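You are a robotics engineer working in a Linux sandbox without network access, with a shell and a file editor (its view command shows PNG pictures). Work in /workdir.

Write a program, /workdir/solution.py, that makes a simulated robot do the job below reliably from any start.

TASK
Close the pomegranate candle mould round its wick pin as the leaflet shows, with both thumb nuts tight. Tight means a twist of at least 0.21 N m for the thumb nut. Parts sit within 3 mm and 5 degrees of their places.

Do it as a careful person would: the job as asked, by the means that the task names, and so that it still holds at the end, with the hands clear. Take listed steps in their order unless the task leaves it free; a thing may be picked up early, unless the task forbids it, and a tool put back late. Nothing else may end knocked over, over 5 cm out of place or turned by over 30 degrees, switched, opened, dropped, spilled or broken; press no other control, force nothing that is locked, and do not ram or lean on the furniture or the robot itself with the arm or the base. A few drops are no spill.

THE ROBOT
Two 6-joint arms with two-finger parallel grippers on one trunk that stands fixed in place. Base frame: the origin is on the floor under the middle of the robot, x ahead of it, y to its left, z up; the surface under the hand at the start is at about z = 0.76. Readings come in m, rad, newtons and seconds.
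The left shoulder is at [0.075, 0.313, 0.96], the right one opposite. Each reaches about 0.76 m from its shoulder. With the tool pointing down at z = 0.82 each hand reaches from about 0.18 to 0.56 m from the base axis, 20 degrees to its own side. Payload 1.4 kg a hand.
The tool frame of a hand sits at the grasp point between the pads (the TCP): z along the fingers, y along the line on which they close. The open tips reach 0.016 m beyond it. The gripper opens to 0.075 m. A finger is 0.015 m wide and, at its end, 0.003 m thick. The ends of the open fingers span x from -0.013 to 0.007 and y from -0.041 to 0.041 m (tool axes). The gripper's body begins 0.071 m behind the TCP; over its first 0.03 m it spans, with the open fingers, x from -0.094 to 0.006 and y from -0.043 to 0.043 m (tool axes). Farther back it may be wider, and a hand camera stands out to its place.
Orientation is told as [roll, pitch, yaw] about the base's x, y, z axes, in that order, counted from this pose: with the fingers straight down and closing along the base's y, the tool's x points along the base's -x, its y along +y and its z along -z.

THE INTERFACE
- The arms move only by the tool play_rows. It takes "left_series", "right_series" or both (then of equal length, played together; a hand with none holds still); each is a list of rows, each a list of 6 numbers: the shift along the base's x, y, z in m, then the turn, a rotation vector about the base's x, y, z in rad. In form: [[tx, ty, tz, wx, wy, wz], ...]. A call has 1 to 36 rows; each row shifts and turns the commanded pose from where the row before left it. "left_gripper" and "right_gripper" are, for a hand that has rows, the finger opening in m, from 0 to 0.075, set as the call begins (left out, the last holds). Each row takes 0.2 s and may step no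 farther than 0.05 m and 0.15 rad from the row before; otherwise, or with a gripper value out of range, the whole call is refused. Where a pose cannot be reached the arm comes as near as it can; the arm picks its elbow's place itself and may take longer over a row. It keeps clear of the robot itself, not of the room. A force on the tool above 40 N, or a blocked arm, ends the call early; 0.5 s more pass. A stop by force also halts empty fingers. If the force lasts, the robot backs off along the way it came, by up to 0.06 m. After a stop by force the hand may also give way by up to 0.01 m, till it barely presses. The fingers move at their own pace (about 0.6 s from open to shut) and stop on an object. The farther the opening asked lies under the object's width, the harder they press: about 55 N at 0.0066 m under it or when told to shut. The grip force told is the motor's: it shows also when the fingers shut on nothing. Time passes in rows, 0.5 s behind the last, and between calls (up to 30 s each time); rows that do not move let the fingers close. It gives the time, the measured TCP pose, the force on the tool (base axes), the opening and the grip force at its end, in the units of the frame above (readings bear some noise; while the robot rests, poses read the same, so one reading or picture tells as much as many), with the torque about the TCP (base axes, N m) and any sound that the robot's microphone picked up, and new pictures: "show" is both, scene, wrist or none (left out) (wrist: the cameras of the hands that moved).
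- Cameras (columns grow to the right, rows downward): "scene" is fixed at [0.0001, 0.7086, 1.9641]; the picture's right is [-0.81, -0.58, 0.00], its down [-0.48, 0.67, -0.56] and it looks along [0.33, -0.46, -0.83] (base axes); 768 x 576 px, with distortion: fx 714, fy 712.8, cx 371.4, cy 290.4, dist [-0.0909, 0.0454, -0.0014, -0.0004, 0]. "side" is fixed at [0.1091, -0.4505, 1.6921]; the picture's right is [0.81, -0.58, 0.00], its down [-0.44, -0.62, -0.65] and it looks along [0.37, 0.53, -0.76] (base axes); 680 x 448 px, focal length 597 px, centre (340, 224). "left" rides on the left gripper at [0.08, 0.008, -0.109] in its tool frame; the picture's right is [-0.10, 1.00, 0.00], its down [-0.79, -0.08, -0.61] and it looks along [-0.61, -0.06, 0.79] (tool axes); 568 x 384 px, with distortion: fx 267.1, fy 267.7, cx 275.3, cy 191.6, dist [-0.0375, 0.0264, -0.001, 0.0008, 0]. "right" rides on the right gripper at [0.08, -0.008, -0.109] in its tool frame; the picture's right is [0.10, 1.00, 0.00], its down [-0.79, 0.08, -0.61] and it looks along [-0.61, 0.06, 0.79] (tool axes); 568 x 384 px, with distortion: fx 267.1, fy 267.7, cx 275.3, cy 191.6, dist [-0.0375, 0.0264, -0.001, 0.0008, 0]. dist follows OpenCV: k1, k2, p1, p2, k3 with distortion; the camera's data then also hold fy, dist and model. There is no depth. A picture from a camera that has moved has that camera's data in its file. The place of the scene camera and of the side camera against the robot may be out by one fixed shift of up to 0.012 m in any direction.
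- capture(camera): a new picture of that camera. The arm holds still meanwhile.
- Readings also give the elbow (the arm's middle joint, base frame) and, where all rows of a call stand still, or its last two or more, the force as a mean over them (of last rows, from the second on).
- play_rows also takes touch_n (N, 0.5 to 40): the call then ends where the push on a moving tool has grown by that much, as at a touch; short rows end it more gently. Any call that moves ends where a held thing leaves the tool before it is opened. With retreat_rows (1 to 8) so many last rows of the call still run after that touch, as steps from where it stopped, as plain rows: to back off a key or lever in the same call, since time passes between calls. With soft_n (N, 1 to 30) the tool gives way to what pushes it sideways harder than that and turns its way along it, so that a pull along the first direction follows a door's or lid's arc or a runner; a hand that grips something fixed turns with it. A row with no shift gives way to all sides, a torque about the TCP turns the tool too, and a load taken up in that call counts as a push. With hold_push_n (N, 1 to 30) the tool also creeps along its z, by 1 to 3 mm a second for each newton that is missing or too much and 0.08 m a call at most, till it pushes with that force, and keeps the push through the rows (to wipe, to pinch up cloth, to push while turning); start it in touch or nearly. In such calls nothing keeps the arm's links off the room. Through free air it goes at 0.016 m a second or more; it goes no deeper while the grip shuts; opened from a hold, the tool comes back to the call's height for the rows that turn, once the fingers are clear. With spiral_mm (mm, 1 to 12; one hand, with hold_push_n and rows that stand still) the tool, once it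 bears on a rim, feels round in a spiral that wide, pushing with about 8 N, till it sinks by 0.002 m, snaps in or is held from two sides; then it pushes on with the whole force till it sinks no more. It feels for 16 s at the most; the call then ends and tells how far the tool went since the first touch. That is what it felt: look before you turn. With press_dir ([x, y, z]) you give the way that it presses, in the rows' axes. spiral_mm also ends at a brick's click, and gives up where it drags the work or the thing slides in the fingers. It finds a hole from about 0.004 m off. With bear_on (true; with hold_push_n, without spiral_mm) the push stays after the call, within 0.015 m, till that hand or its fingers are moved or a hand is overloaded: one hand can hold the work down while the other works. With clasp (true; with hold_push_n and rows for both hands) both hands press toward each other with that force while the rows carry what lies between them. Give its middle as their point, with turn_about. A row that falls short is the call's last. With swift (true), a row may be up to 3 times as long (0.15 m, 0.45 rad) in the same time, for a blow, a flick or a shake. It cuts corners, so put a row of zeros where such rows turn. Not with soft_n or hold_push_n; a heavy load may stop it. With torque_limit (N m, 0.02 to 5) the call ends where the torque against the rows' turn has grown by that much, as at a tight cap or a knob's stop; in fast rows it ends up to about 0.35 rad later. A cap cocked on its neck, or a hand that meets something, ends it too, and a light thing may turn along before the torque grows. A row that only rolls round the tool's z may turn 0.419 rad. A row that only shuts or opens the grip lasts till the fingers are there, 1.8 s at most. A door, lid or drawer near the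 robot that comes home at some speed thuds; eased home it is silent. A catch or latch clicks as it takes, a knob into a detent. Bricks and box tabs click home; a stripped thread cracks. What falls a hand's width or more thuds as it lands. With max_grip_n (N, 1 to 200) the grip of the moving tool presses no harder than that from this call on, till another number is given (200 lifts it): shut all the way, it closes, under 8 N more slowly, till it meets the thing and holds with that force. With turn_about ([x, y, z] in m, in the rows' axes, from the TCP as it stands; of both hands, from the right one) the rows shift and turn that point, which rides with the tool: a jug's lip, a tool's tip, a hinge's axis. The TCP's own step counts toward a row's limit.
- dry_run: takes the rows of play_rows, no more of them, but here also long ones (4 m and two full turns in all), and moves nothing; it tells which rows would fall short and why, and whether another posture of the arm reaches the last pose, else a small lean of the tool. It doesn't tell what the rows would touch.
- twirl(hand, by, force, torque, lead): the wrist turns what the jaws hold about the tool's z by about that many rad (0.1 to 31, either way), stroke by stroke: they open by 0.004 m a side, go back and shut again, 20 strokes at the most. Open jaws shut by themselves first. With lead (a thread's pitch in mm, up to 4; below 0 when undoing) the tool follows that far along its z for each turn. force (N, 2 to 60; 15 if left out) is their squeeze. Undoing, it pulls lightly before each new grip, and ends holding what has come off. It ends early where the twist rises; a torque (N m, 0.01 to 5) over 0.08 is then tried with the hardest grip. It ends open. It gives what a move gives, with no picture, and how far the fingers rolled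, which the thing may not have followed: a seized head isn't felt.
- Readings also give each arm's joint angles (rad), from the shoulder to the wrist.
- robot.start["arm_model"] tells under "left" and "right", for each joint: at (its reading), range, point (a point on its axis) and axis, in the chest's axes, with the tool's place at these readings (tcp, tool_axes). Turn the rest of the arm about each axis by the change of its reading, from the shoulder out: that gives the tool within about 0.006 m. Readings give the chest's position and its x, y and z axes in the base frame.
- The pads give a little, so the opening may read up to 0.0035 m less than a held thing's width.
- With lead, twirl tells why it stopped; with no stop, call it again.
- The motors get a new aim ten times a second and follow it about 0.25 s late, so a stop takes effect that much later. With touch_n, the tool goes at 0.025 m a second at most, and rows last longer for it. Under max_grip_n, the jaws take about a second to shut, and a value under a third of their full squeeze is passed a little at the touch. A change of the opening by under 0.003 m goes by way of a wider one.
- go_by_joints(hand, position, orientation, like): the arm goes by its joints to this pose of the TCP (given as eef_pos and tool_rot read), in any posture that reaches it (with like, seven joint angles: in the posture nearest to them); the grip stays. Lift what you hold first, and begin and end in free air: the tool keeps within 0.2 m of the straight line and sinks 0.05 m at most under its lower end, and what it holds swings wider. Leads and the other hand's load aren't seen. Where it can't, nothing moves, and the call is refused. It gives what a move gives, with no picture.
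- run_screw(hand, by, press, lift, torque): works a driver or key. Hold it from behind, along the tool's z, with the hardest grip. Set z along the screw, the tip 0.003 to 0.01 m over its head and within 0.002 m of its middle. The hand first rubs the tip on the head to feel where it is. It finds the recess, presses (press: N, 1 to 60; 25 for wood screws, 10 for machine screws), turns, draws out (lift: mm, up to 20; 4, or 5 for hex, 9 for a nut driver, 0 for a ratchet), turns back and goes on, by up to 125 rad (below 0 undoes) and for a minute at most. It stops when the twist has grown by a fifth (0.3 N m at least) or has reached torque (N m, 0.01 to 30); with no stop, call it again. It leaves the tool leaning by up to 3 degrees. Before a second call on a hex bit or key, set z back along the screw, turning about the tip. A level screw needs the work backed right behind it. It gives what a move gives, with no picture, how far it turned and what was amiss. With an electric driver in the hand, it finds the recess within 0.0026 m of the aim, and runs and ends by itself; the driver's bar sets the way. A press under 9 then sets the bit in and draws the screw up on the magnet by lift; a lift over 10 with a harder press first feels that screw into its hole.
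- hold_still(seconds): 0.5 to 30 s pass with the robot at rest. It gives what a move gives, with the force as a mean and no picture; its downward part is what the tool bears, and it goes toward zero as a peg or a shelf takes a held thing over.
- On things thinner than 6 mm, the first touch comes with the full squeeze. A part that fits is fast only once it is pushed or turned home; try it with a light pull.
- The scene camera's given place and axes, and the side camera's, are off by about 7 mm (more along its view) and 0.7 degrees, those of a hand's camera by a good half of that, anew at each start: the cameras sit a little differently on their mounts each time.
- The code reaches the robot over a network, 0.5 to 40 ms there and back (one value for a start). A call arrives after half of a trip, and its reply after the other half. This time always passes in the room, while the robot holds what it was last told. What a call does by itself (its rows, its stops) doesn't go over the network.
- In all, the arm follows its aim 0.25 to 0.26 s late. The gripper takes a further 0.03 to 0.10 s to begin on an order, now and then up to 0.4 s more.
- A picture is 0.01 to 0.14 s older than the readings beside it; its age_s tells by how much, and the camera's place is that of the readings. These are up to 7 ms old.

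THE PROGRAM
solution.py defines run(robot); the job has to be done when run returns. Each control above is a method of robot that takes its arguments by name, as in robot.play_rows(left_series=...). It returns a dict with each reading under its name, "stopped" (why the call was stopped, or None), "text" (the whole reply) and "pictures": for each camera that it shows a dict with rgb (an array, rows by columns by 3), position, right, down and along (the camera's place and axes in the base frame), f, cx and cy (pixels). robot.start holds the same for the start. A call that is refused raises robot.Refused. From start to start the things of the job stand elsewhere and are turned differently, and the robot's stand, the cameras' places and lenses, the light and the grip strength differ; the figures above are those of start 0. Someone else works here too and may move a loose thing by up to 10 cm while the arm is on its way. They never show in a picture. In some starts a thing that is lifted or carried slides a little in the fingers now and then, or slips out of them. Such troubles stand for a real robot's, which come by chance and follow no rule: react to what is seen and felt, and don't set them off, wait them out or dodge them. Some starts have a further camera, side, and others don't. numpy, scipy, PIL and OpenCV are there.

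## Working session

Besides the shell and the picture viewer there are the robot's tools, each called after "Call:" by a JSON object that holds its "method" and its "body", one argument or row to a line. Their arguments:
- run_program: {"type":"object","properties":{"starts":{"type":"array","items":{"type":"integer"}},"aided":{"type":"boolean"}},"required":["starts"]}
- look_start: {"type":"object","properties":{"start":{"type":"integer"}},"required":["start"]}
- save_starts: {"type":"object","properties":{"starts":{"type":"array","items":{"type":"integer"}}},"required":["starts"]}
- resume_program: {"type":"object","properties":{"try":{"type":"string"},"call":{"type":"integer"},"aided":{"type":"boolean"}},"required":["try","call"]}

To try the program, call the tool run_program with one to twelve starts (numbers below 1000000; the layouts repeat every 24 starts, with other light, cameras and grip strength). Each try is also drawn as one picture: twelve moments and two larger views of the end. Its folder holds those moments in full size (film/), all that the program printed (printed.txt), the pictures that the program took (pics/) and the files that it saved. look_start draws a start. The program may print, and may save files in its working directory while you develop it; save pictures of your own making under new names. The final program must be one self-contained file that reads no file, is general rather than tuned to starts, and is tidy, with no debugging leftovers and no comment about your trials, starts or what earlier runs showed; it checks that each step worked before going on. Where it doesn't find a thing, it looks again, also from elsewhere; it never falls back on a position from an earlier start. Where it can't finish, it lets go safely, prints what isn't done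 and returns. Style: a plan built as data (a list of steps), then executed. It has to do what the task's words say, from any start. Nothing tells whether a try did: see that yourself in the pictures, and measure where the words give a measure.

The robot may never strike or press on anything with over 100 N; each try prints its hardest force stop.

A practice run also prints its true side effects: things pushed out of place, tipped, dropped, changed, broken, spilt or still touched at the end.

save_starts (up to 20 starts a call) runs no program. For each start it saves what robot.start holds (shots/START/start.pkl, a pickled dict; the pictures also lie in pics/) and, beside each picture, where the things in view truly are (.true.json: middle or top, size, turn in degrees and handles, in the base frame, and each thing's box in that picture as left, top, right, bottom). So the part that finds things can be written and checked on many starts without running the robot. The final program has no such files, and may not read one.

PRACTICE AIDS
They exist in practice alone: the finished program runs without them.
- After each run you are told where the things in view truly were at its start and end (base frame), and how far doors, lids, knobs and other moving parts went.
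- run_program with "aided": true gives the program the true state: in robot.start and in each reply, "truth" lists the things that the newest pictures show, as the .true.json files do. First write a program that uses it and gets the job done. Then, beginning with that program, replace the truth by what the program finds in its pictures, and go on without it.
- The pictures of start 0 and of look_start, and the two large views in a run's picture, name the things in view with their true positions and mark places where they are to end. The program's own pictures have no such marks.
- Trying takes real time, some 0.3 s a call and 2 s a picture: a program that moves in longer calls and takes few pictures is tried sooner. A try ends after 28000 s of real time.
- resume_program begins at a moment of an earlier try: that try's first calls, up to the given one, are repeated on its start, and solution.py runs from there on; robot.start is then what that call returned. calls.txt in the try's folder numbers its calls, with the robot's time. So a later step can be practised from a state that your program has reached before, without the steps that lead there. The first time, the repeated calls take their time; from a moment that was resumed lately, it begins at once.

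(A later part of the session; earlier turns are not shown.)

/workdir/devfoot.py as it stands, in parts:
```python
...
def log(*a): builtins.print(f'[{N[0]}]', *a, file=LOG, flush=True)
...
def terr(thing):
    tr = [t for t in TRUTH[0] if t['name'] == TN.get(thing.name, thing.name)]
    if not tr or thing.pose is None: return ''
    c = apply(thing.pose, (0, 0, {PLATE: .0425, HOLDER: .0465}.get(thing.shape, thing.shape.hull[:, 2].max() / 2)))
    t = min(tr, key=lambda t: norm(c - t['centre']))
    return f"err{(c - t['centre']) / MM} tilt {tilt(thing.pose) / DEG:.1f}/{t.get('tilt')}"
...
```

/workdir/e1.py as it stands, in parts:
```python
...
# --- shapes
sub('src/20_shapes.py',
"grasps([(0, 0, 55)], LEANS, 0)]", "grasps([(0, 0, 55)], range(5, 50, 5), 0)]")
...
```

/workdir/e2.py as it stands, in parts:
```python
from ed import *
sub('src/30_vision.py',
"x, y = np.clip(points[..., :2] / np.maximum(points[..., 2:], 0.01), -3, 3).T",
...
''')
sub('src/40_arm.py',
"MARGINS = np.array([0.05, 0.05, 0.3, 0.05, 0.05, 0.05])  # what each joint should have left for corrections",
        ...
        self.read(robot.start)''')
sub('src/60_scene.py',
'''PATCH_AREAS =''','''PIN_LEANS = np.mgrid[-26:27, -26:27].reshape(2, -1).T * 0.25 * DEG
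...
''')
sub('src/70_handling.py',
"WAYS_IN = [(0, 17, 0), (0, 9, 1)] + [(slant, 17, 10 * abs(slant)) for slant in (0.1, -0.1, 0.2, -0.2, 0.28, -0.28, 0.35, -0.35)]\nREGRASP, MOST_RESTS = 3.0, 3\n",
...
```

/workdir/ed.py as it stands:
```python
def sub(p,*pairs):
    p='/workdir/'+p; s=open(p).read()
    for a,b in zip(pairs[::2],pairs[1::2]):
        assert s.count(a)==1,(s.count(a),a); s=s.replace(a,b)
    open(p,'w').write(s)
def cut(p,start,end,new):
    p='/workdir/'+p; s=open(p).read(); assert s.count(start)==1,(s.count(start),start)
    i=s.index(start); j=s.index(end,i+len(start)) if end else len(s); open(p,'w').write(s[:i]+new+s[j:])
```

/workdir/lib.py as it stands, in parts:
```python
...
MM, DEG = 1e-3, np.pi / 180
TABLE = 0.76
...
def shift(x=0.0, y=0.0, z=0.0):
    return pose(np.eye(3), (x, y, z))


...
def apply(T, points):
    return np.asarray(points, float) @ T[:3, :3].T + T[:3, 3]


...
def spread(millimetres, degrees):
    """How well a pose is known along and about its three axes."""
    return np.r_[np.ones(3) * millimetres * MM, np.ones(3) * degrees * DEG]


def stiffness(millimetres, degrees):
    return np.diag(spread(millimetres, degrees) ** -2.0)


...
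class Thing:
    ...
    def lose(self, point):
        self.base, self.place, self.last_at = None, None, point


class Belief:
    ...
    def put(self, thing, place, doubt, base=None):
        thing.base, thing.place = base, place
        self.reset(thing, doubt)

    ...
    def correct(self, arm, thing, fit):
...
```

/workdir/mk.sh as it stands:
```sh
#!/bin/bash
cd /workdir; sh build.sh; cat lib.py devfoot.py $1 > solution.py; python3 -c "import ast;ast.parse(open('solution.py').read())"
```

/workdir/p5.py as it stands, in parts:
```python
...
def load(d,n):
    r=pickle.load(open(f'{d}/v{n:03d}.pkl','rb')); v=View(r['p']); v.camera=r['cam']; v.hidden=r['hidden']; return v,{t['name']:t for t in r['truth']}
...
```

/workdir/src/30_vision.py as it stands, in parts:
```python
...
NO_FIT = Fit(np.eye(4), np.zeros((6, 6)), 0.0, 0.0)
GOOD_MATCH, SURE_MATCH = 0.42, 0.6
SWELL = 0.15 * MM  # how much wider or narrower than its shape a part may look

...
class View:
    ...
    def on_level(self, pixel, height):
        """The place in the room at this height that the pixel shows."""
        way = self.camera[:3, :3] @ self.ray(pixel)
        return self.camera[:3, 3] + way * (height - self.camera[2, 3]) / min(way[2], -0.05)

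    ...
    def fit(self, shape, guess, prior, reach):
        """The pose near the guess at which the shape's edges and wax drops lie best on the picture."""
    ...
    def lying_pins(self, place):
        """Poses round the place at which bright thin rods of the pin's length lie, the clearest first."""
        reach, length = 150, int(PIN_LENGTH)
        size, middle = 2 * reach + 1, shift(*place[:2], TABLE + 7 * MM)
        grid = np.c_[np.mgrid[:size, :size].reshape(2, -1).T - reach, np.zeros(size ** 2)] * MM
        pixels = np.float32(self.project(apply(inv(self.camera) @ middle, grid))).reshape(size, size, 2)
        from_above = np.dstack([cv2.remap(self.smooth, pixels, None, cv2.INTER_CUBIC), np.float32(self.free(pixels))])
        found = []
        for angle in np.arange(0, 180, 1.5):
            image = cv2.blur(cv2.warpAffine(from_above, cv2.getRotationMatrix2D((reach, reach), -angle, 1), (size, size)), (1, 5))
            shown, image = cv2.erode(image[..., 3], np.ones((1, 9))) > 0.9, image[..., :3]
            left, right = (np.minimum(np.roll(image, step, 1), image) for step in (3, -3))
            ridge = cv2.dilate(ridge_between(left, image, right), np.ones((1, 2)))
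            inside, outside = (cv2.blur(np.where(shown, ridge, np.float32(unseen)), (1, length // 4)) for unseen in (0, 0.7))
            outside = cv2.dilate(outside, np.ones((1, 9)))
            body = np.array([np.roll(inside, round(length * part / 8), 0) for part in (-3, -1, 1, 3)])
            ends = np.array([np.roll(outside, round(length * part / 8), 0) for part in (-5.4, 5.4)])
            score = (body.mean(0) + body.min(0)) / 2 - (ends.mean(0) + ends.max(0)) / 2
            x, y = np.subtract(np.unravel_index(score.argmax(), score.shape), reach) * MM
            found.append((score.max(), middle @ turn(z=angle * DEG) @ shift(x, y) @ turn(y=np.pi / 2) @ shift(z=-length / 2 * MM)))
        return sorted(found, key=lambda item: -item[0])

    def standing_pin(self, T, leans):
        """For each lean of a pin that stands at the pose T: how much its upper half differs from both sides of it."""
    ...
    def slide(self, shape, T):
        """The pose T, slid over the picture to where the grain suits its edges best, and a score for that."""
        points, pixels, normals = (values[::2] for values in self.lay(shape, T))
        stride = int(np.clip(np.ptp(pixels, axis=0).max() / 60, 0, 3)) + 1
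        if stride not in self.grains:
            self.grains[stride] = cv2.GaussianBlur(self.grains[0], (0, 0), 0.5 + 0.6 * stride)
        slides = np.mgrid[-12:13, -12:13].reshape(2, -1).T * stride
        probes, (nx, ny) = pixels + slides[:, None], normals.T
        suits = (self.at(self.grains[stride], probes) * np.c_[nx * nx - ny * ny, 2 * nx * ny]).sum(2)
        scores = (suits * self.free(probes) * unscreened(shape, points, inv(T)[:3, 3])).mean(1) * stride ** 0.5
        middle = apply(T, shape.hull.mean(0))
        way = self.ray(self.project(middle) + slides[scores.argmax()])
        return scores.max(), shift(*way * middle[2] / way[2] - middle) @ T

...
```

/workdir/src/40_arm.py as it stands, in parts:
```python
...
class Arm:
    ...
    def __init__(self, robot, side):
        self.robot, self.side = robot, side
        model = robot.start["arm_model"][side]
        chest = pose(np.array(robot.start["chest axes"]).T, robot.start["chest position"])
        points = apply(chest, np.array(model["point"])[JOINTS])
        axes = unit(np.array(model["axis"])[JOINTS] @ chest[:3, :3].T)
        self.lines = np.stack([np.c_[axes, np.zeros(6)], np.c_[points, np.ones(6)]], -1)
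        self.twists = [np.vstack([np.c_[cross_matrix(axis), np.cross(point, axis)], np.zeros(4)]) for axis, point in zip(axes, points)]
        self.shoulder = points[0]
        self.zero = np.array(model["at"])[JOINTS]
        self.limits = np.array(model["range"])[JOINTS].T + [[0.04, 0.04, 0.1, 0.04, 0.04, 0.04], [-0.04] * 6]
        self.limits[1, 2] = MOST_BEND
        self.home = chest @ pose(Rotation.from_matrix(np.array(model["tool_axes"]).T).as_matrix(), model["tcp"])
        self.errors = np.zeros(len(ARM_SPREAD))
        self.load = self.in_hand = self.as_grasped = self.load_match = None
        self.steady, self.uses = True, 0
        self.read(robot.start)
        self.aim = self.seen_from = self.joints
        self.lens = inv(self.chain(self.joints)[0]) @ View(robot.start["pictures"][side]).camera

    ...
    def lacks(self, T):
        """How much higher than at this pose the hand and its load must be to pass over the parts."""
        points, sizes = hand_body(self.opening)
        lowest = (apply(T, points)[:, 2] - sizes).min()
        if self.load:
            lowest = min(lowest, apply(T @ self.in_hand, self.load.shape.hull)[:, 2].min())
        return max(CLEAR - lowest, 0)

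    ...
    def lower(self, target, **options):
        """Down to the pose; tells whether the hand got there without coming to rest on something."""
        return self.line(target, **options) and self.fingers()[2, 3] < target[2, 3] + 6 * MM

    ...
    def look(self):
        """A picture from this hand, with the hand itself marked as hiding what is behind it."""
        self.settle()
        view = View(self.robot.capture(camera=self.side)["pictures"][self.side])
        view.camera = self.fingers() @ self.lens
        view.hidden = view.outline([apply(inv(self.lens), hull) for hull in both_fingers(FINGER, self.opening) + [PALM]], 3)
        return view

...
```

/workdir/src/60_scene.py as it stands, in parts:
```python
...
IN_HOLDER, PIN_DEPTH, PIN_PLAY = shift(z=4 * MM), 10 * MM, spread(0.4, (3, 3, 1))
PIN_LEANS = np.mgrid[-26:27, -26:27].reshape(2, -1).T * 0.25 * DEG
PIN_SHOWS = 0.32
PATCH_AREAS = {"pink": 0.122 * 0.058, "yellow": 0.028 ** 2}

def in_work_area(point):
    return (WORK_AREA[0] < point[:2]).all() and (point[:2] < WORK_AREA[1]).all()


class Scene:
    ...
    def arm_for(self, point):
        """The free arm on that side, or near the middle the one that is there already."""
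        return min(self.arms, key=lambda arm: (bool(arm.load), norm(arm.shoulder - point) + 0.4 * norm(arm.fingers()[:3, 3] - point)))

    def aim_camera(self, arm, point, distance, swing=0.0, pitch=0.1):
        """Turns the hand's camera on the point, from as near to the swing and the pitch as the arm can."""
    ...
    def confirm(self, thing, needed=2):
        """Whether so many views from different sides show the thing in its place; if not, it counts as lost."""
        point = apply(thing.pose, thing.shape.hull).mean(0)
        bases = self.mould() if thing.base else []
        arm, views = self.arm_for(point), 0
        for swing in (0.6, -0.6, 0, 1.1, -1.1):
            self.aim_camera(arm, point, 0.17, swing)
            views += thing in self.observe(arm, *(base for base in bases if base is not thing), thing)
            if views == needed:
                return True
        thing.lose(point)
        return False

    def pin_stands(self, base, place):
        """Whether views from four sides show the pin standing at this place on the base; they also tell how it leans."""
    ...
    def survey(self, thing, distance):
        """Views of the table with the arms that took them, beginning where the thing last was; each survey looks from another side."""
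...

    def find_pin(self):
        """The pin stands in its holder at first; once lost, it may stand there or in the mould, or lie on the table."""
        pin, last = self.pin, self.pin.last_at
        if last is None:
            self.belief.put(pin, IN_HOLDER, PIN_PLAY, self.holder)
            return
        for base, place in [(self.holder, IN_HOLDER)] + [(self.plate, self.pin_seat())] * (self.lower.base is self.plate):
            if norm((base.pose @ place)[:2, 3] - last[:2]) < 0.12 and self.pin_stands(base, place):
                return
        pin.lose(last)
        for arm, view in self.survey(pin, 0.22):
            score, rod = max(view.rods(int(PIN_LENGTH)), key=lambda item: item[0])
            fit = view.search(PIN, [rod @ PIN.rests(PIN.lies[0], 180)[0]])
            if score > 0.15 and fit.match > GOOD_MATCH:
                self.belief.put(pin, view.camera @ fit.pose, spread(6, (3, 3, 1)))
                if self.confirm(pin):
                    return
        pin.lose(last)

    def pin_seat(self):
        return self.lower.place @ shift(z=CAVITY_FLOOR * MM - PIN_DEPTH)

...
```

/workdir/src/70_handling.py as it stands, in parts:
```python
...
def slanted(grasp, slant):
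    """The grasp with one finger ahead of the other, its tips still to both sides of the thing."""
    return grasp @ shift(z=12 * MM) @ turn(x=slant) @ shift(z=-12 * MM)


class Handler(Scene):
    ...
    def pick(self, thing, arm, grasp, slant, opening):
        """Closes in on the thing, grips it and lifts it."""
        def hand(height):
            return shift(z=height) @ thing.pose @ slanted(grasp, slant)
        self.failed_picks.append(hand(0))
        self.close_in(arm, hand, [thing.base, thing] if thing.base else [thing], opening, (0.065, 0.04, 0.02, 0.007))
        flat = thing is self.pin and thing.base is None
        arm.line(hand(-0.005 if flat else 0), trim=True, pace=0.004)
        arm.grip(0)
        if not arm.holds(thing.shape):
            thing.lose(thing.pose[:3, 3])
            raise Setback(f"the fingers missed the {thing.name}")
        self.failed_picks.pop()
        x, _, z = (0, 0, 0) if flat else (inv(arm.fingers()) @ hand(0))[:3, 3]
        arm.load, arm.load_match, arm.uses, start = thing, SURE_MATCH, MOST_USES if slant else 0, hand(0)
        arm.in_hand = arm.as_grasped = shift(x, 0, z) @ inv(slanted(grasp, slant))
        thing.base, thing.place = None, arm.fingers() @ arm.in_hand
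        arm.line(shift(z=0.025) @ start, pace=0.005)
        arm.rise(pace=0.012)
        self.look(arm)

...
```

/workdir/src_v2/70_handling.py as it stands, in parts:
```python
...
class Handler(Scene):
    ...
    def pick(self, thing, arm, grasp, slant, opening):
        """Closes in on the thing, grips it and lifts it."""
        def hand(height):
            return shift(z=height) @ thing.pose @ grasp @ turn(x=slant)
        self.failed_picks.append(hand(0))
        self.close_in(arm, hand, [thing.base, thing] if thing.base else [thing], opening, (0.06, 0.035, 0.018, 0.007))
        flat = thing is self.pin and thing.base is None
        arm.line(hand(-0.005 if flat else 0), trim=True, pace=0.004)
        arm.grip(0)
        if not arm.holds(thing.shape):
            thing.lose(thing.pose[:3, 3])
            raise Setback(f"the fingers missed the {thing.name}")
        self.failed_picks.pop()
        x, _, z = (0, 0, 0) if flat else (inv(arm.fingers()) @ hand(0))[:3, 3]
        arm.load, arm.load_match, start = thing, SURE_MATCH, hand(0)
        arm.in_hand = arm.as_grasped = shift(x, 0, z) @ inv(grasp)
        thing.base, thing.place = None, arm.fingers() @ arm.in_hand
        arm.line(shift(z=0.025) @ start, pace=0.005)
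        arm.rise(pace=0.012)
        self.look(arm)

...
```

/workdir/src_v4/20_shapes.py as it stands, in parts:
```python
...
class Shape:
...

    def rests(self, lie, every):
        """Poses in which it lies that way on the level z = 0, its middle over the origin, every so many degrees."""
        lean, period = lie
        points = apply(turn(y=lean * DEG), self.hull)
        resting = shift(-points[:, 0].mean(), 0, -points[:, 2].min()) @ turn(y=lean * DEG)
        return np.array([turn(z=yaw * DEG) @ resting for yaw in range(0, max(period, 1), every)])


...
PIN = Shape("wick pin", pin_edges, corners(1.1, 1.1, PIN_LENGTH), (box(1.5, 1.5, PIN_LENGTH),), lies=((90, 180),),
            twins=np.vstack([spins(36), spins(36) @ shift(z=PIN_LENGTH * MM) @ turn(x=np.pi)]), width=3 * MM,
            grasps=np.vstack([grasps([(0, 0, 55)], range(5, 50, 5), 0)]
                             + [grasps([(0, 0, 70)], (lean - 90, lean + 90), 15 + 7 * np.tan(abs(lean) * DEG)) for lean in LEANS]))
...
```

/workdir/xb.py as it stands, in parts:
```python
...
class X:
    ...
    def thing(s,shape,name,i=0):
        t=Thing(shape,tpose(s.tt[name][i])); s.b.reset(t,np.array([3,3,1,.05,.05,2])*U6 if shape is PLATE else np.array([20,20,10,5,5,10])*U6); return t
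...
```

View /workdir/v/a.png

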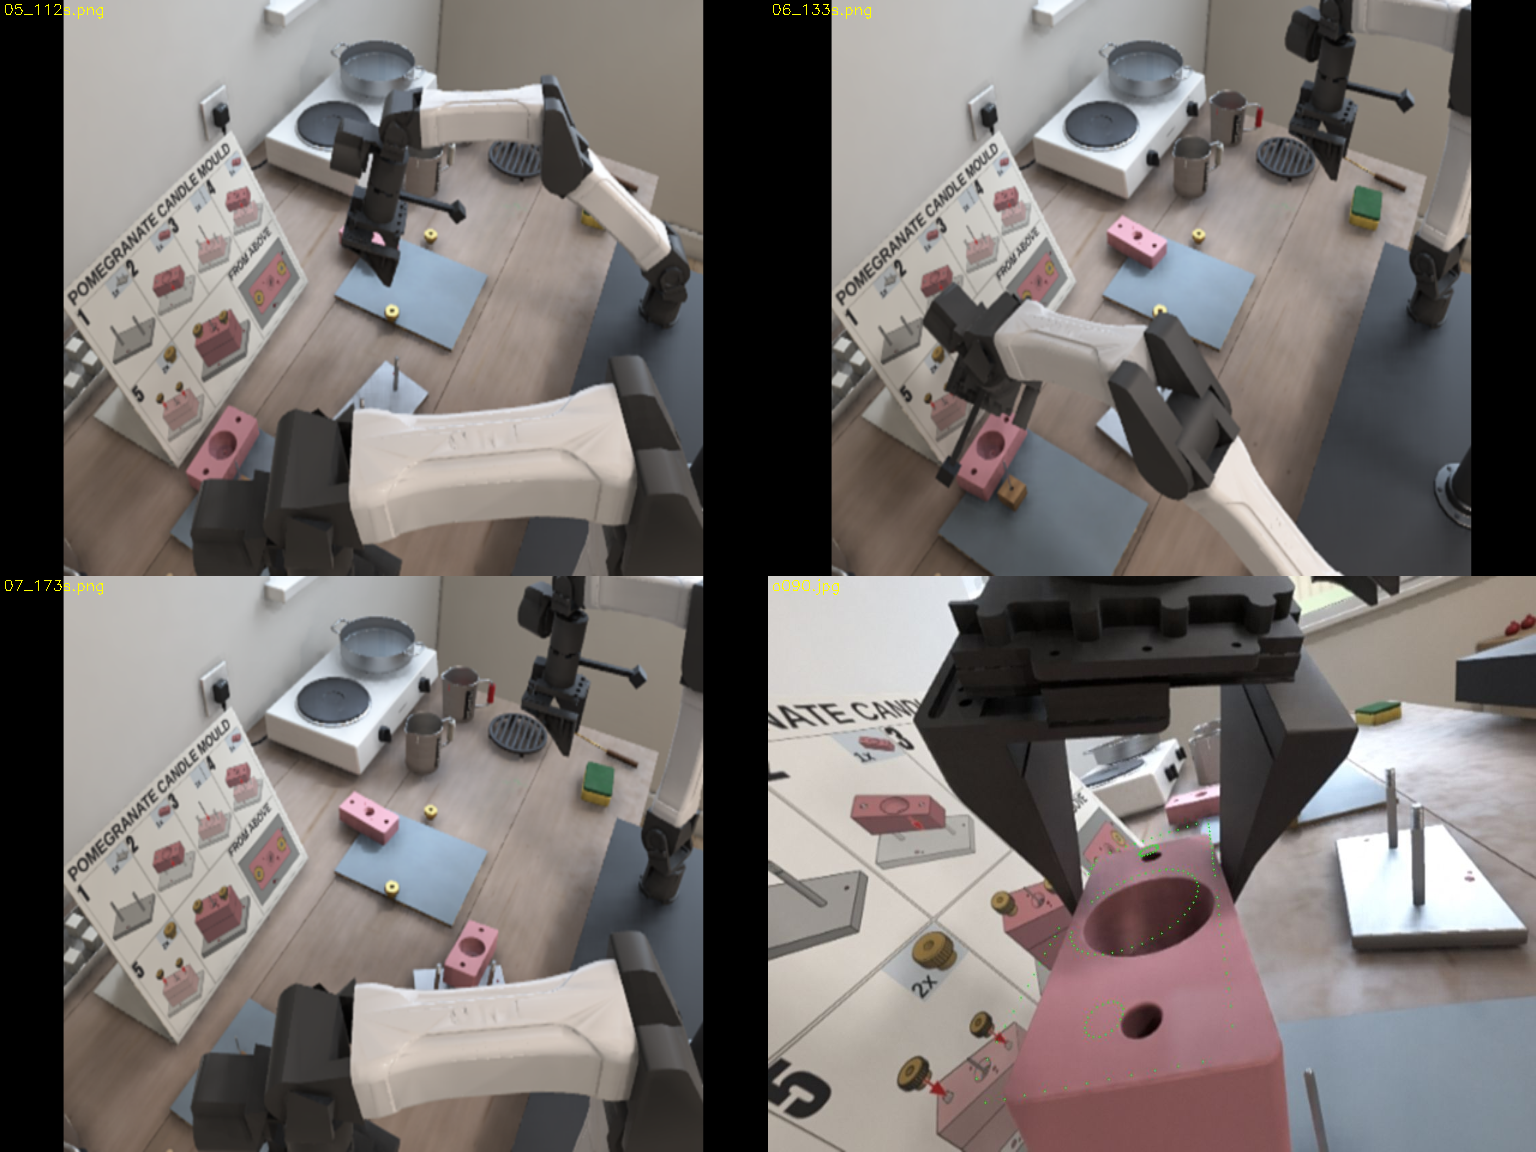

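```bash
cd /workdir; PYTHONPATH=. python3 - <<'E'
from ed import *
sub('src/30_vision.py',"""        return sorted(found, key=lambda item: -item[0])

    def standing_pin""","""        return [T for score, T in sorted(found, key=lambda item: -item[0]) if score > PIN_SHOWS]

    def standing_pin""",
"""GOOD_MATCH, SURE_MATCH = 0.42, 0.6
""","""GOOD_MATCH, SURE_MATCH, PIN_SHOWS = 0.42, 0.6, 0.32
""")
sub('src/60_scene.py',"PIN_SHOWS = 0.32\n","")
sub('src/40_arm.py',"apply(T @ self.in_hand, self.load.shape.hull)[:, 2].min())","apply(T @ self.in_hand, self.load.shape.hull)[:, 2].min() - self.droop)",
"self.steady, self.uses = True, 0","self.steady, self.uses, self.droop = True, 0, 0.0")
sub('src/70_handling.py',"""        arm.in_hand = arm.as_grasped = shift(x, 0, z) @ inv(slanted(grasp, slant))
""","""        arm.in_hand = arm.as_grasped = shift(x, 0, z) @ inv(grasp)
        arm.droop = 0.01 + 0.12 * abs(slant)
""")
cut('src/60_scene.py','    def find_pin(self):','    def pin_seat','''    def pin_lies(self, T):
        """Whether close views from three sides show the pin lying at about this pose; they also tell its place."""
        pin, views = self.pin, 0
        point = PIN.middle(T)
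        arm = self.arm_for(point)
        for swing in (0, 0.8, -0.8, 0.4, -0.4):
            self.aim_camera(arm, point, 0.17, swing, 0)
            view = self.look(arm)
            for rod in view.lying_pins(point):
                rod = max((rod, rod @ PIN.twins[36]), key=lambda way: way[:3, 2] @ T[:3, 2])
                if norm(PIN.middle(rod) - point) < 0.02 and rod[:3, 2] @ T[:3, 2] > np.cos(12 * DEG):
                    if not views:
                        self.belief.put(pin, rod, spread(8, (5, 5, 0.1)))
                    self.belief.correct(arm, pin, view.fit(PIN, inv(view.camera) @ rod, stiffness(3, (2, 2, 0.1)), 3))
                    views += 1
                    break
            if views == 3:
                return True
        pin.lose(point)
        return False

    def find_pin(self):
        """The pin stands in its holder at first; once lost, it may stand there or in the mould, or lie on the table."""
        pin, last, tried = self.pin, self.pin.last_at, []
        if last is None:
            self.belief.put(pin, IN_HOLDER, PIN_PLAY, self.holder)
            return
        try:
            for base, place in [(self.holder, IN_HOLDER)] + [(self.plate, self.pin_seat())] * (self.lower.base is self.plate):
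                if norm((base.pose @ place)[:2, 3] - last[:2]) < 0.12 and self.pin_stands(base, place):
                    return
            for _, view in self.survey(pin, 0.2):
                for rod in view.lying_pins(view.on_level(view.size * (0.5, 0.3), TABLE)):
                    point = PIN.middle(rod)
                    if in_work_area(point) and all(norm(point - other) > 0.02 for other in tried):
                        tried.append(point)
                        if self.pin_lies(rod):
                            return
        finally:
            pin.last_at = last

''')
sub('src/20_shapes.py',"""    def rests(self, lie, every):""","""    def middle(self, T):
        return apply(T, self.hull.mean(0))

    def rests(self, lie, every):""")
sub('src/30_vision.py',"middle = apply(T, shape.hull.mean(0))","middle = shape.middle(T)")
sub('src/60_scene.py',"point = apply(thing.pose, thing.shape.hull).mean(0)","point = thing.shape.middle(thing.pose)")
E
grep -n "pin.lose\|last_at" src/*.py
```

```text
src/50_belief.py:13:        self.base = self.place = self.last_at = None
src/50_belief.py:26:        self.base, self.place, self.last_at = None, None, point
src/60_scene.py:141:            self.pin.lose(point)
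src/60_scene.py:242:        last = thing.last_at
src/60_scene.py:283:        pin.lose(point)
src/60_scene.py:288:        pin, last, tried = self.pin, self.pin.last_at, []
src/60_scene.py:304:            pin.last_at = last
src/60_scene.py:315:                self.find_plate(self.arm_for(thing.last_at))
```

```bash
cd /workdir; PYTHONPATH=. python3 - <<'E'
from ed import *
sub('src/60_scene.py',"""        pin.lose(point)
        return False

    def find_pin""","""        pin.lose(pin.last_at)
        return False

    def find_pin""")
cut('src/60_scene.py','''        try:
            for base, place in [(self.holder''','    def pin_seat','''        for base, place in [(self.holder, IN_HOLDER)] + [(self.plate, self.pin_seat())] * (self.lower.base is self.plate):
            if norm((base.pose @ place)[:2, 3] - last[:2]) < 0.12 and self.pin_stands(base, place):
                return
            pin.lose(last)
        for _, view in self.survey(pin, 0.2):
            for rod in view.lying_pins(view.on_level(view.size * (0.5, 0.3), TABLE)):
                point = PIN.middle(rod)
                if in_work_area(point) and all(norm(point - other) > 0.02 for other in tried):
                    tried.append(point)
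                    if self.pin_lies(rod):
                        return

''')
sub('devfoot.py',"SC = []\n","SC = []\nwrap(Scene, 'pin_lies', after=lambda r, x, s, T: log(' lies', r, PIN.middle(T) / MM, terr(s.pin)))\n")
E
sh mk.sh xdrop.py
```

```text
(no output)
```

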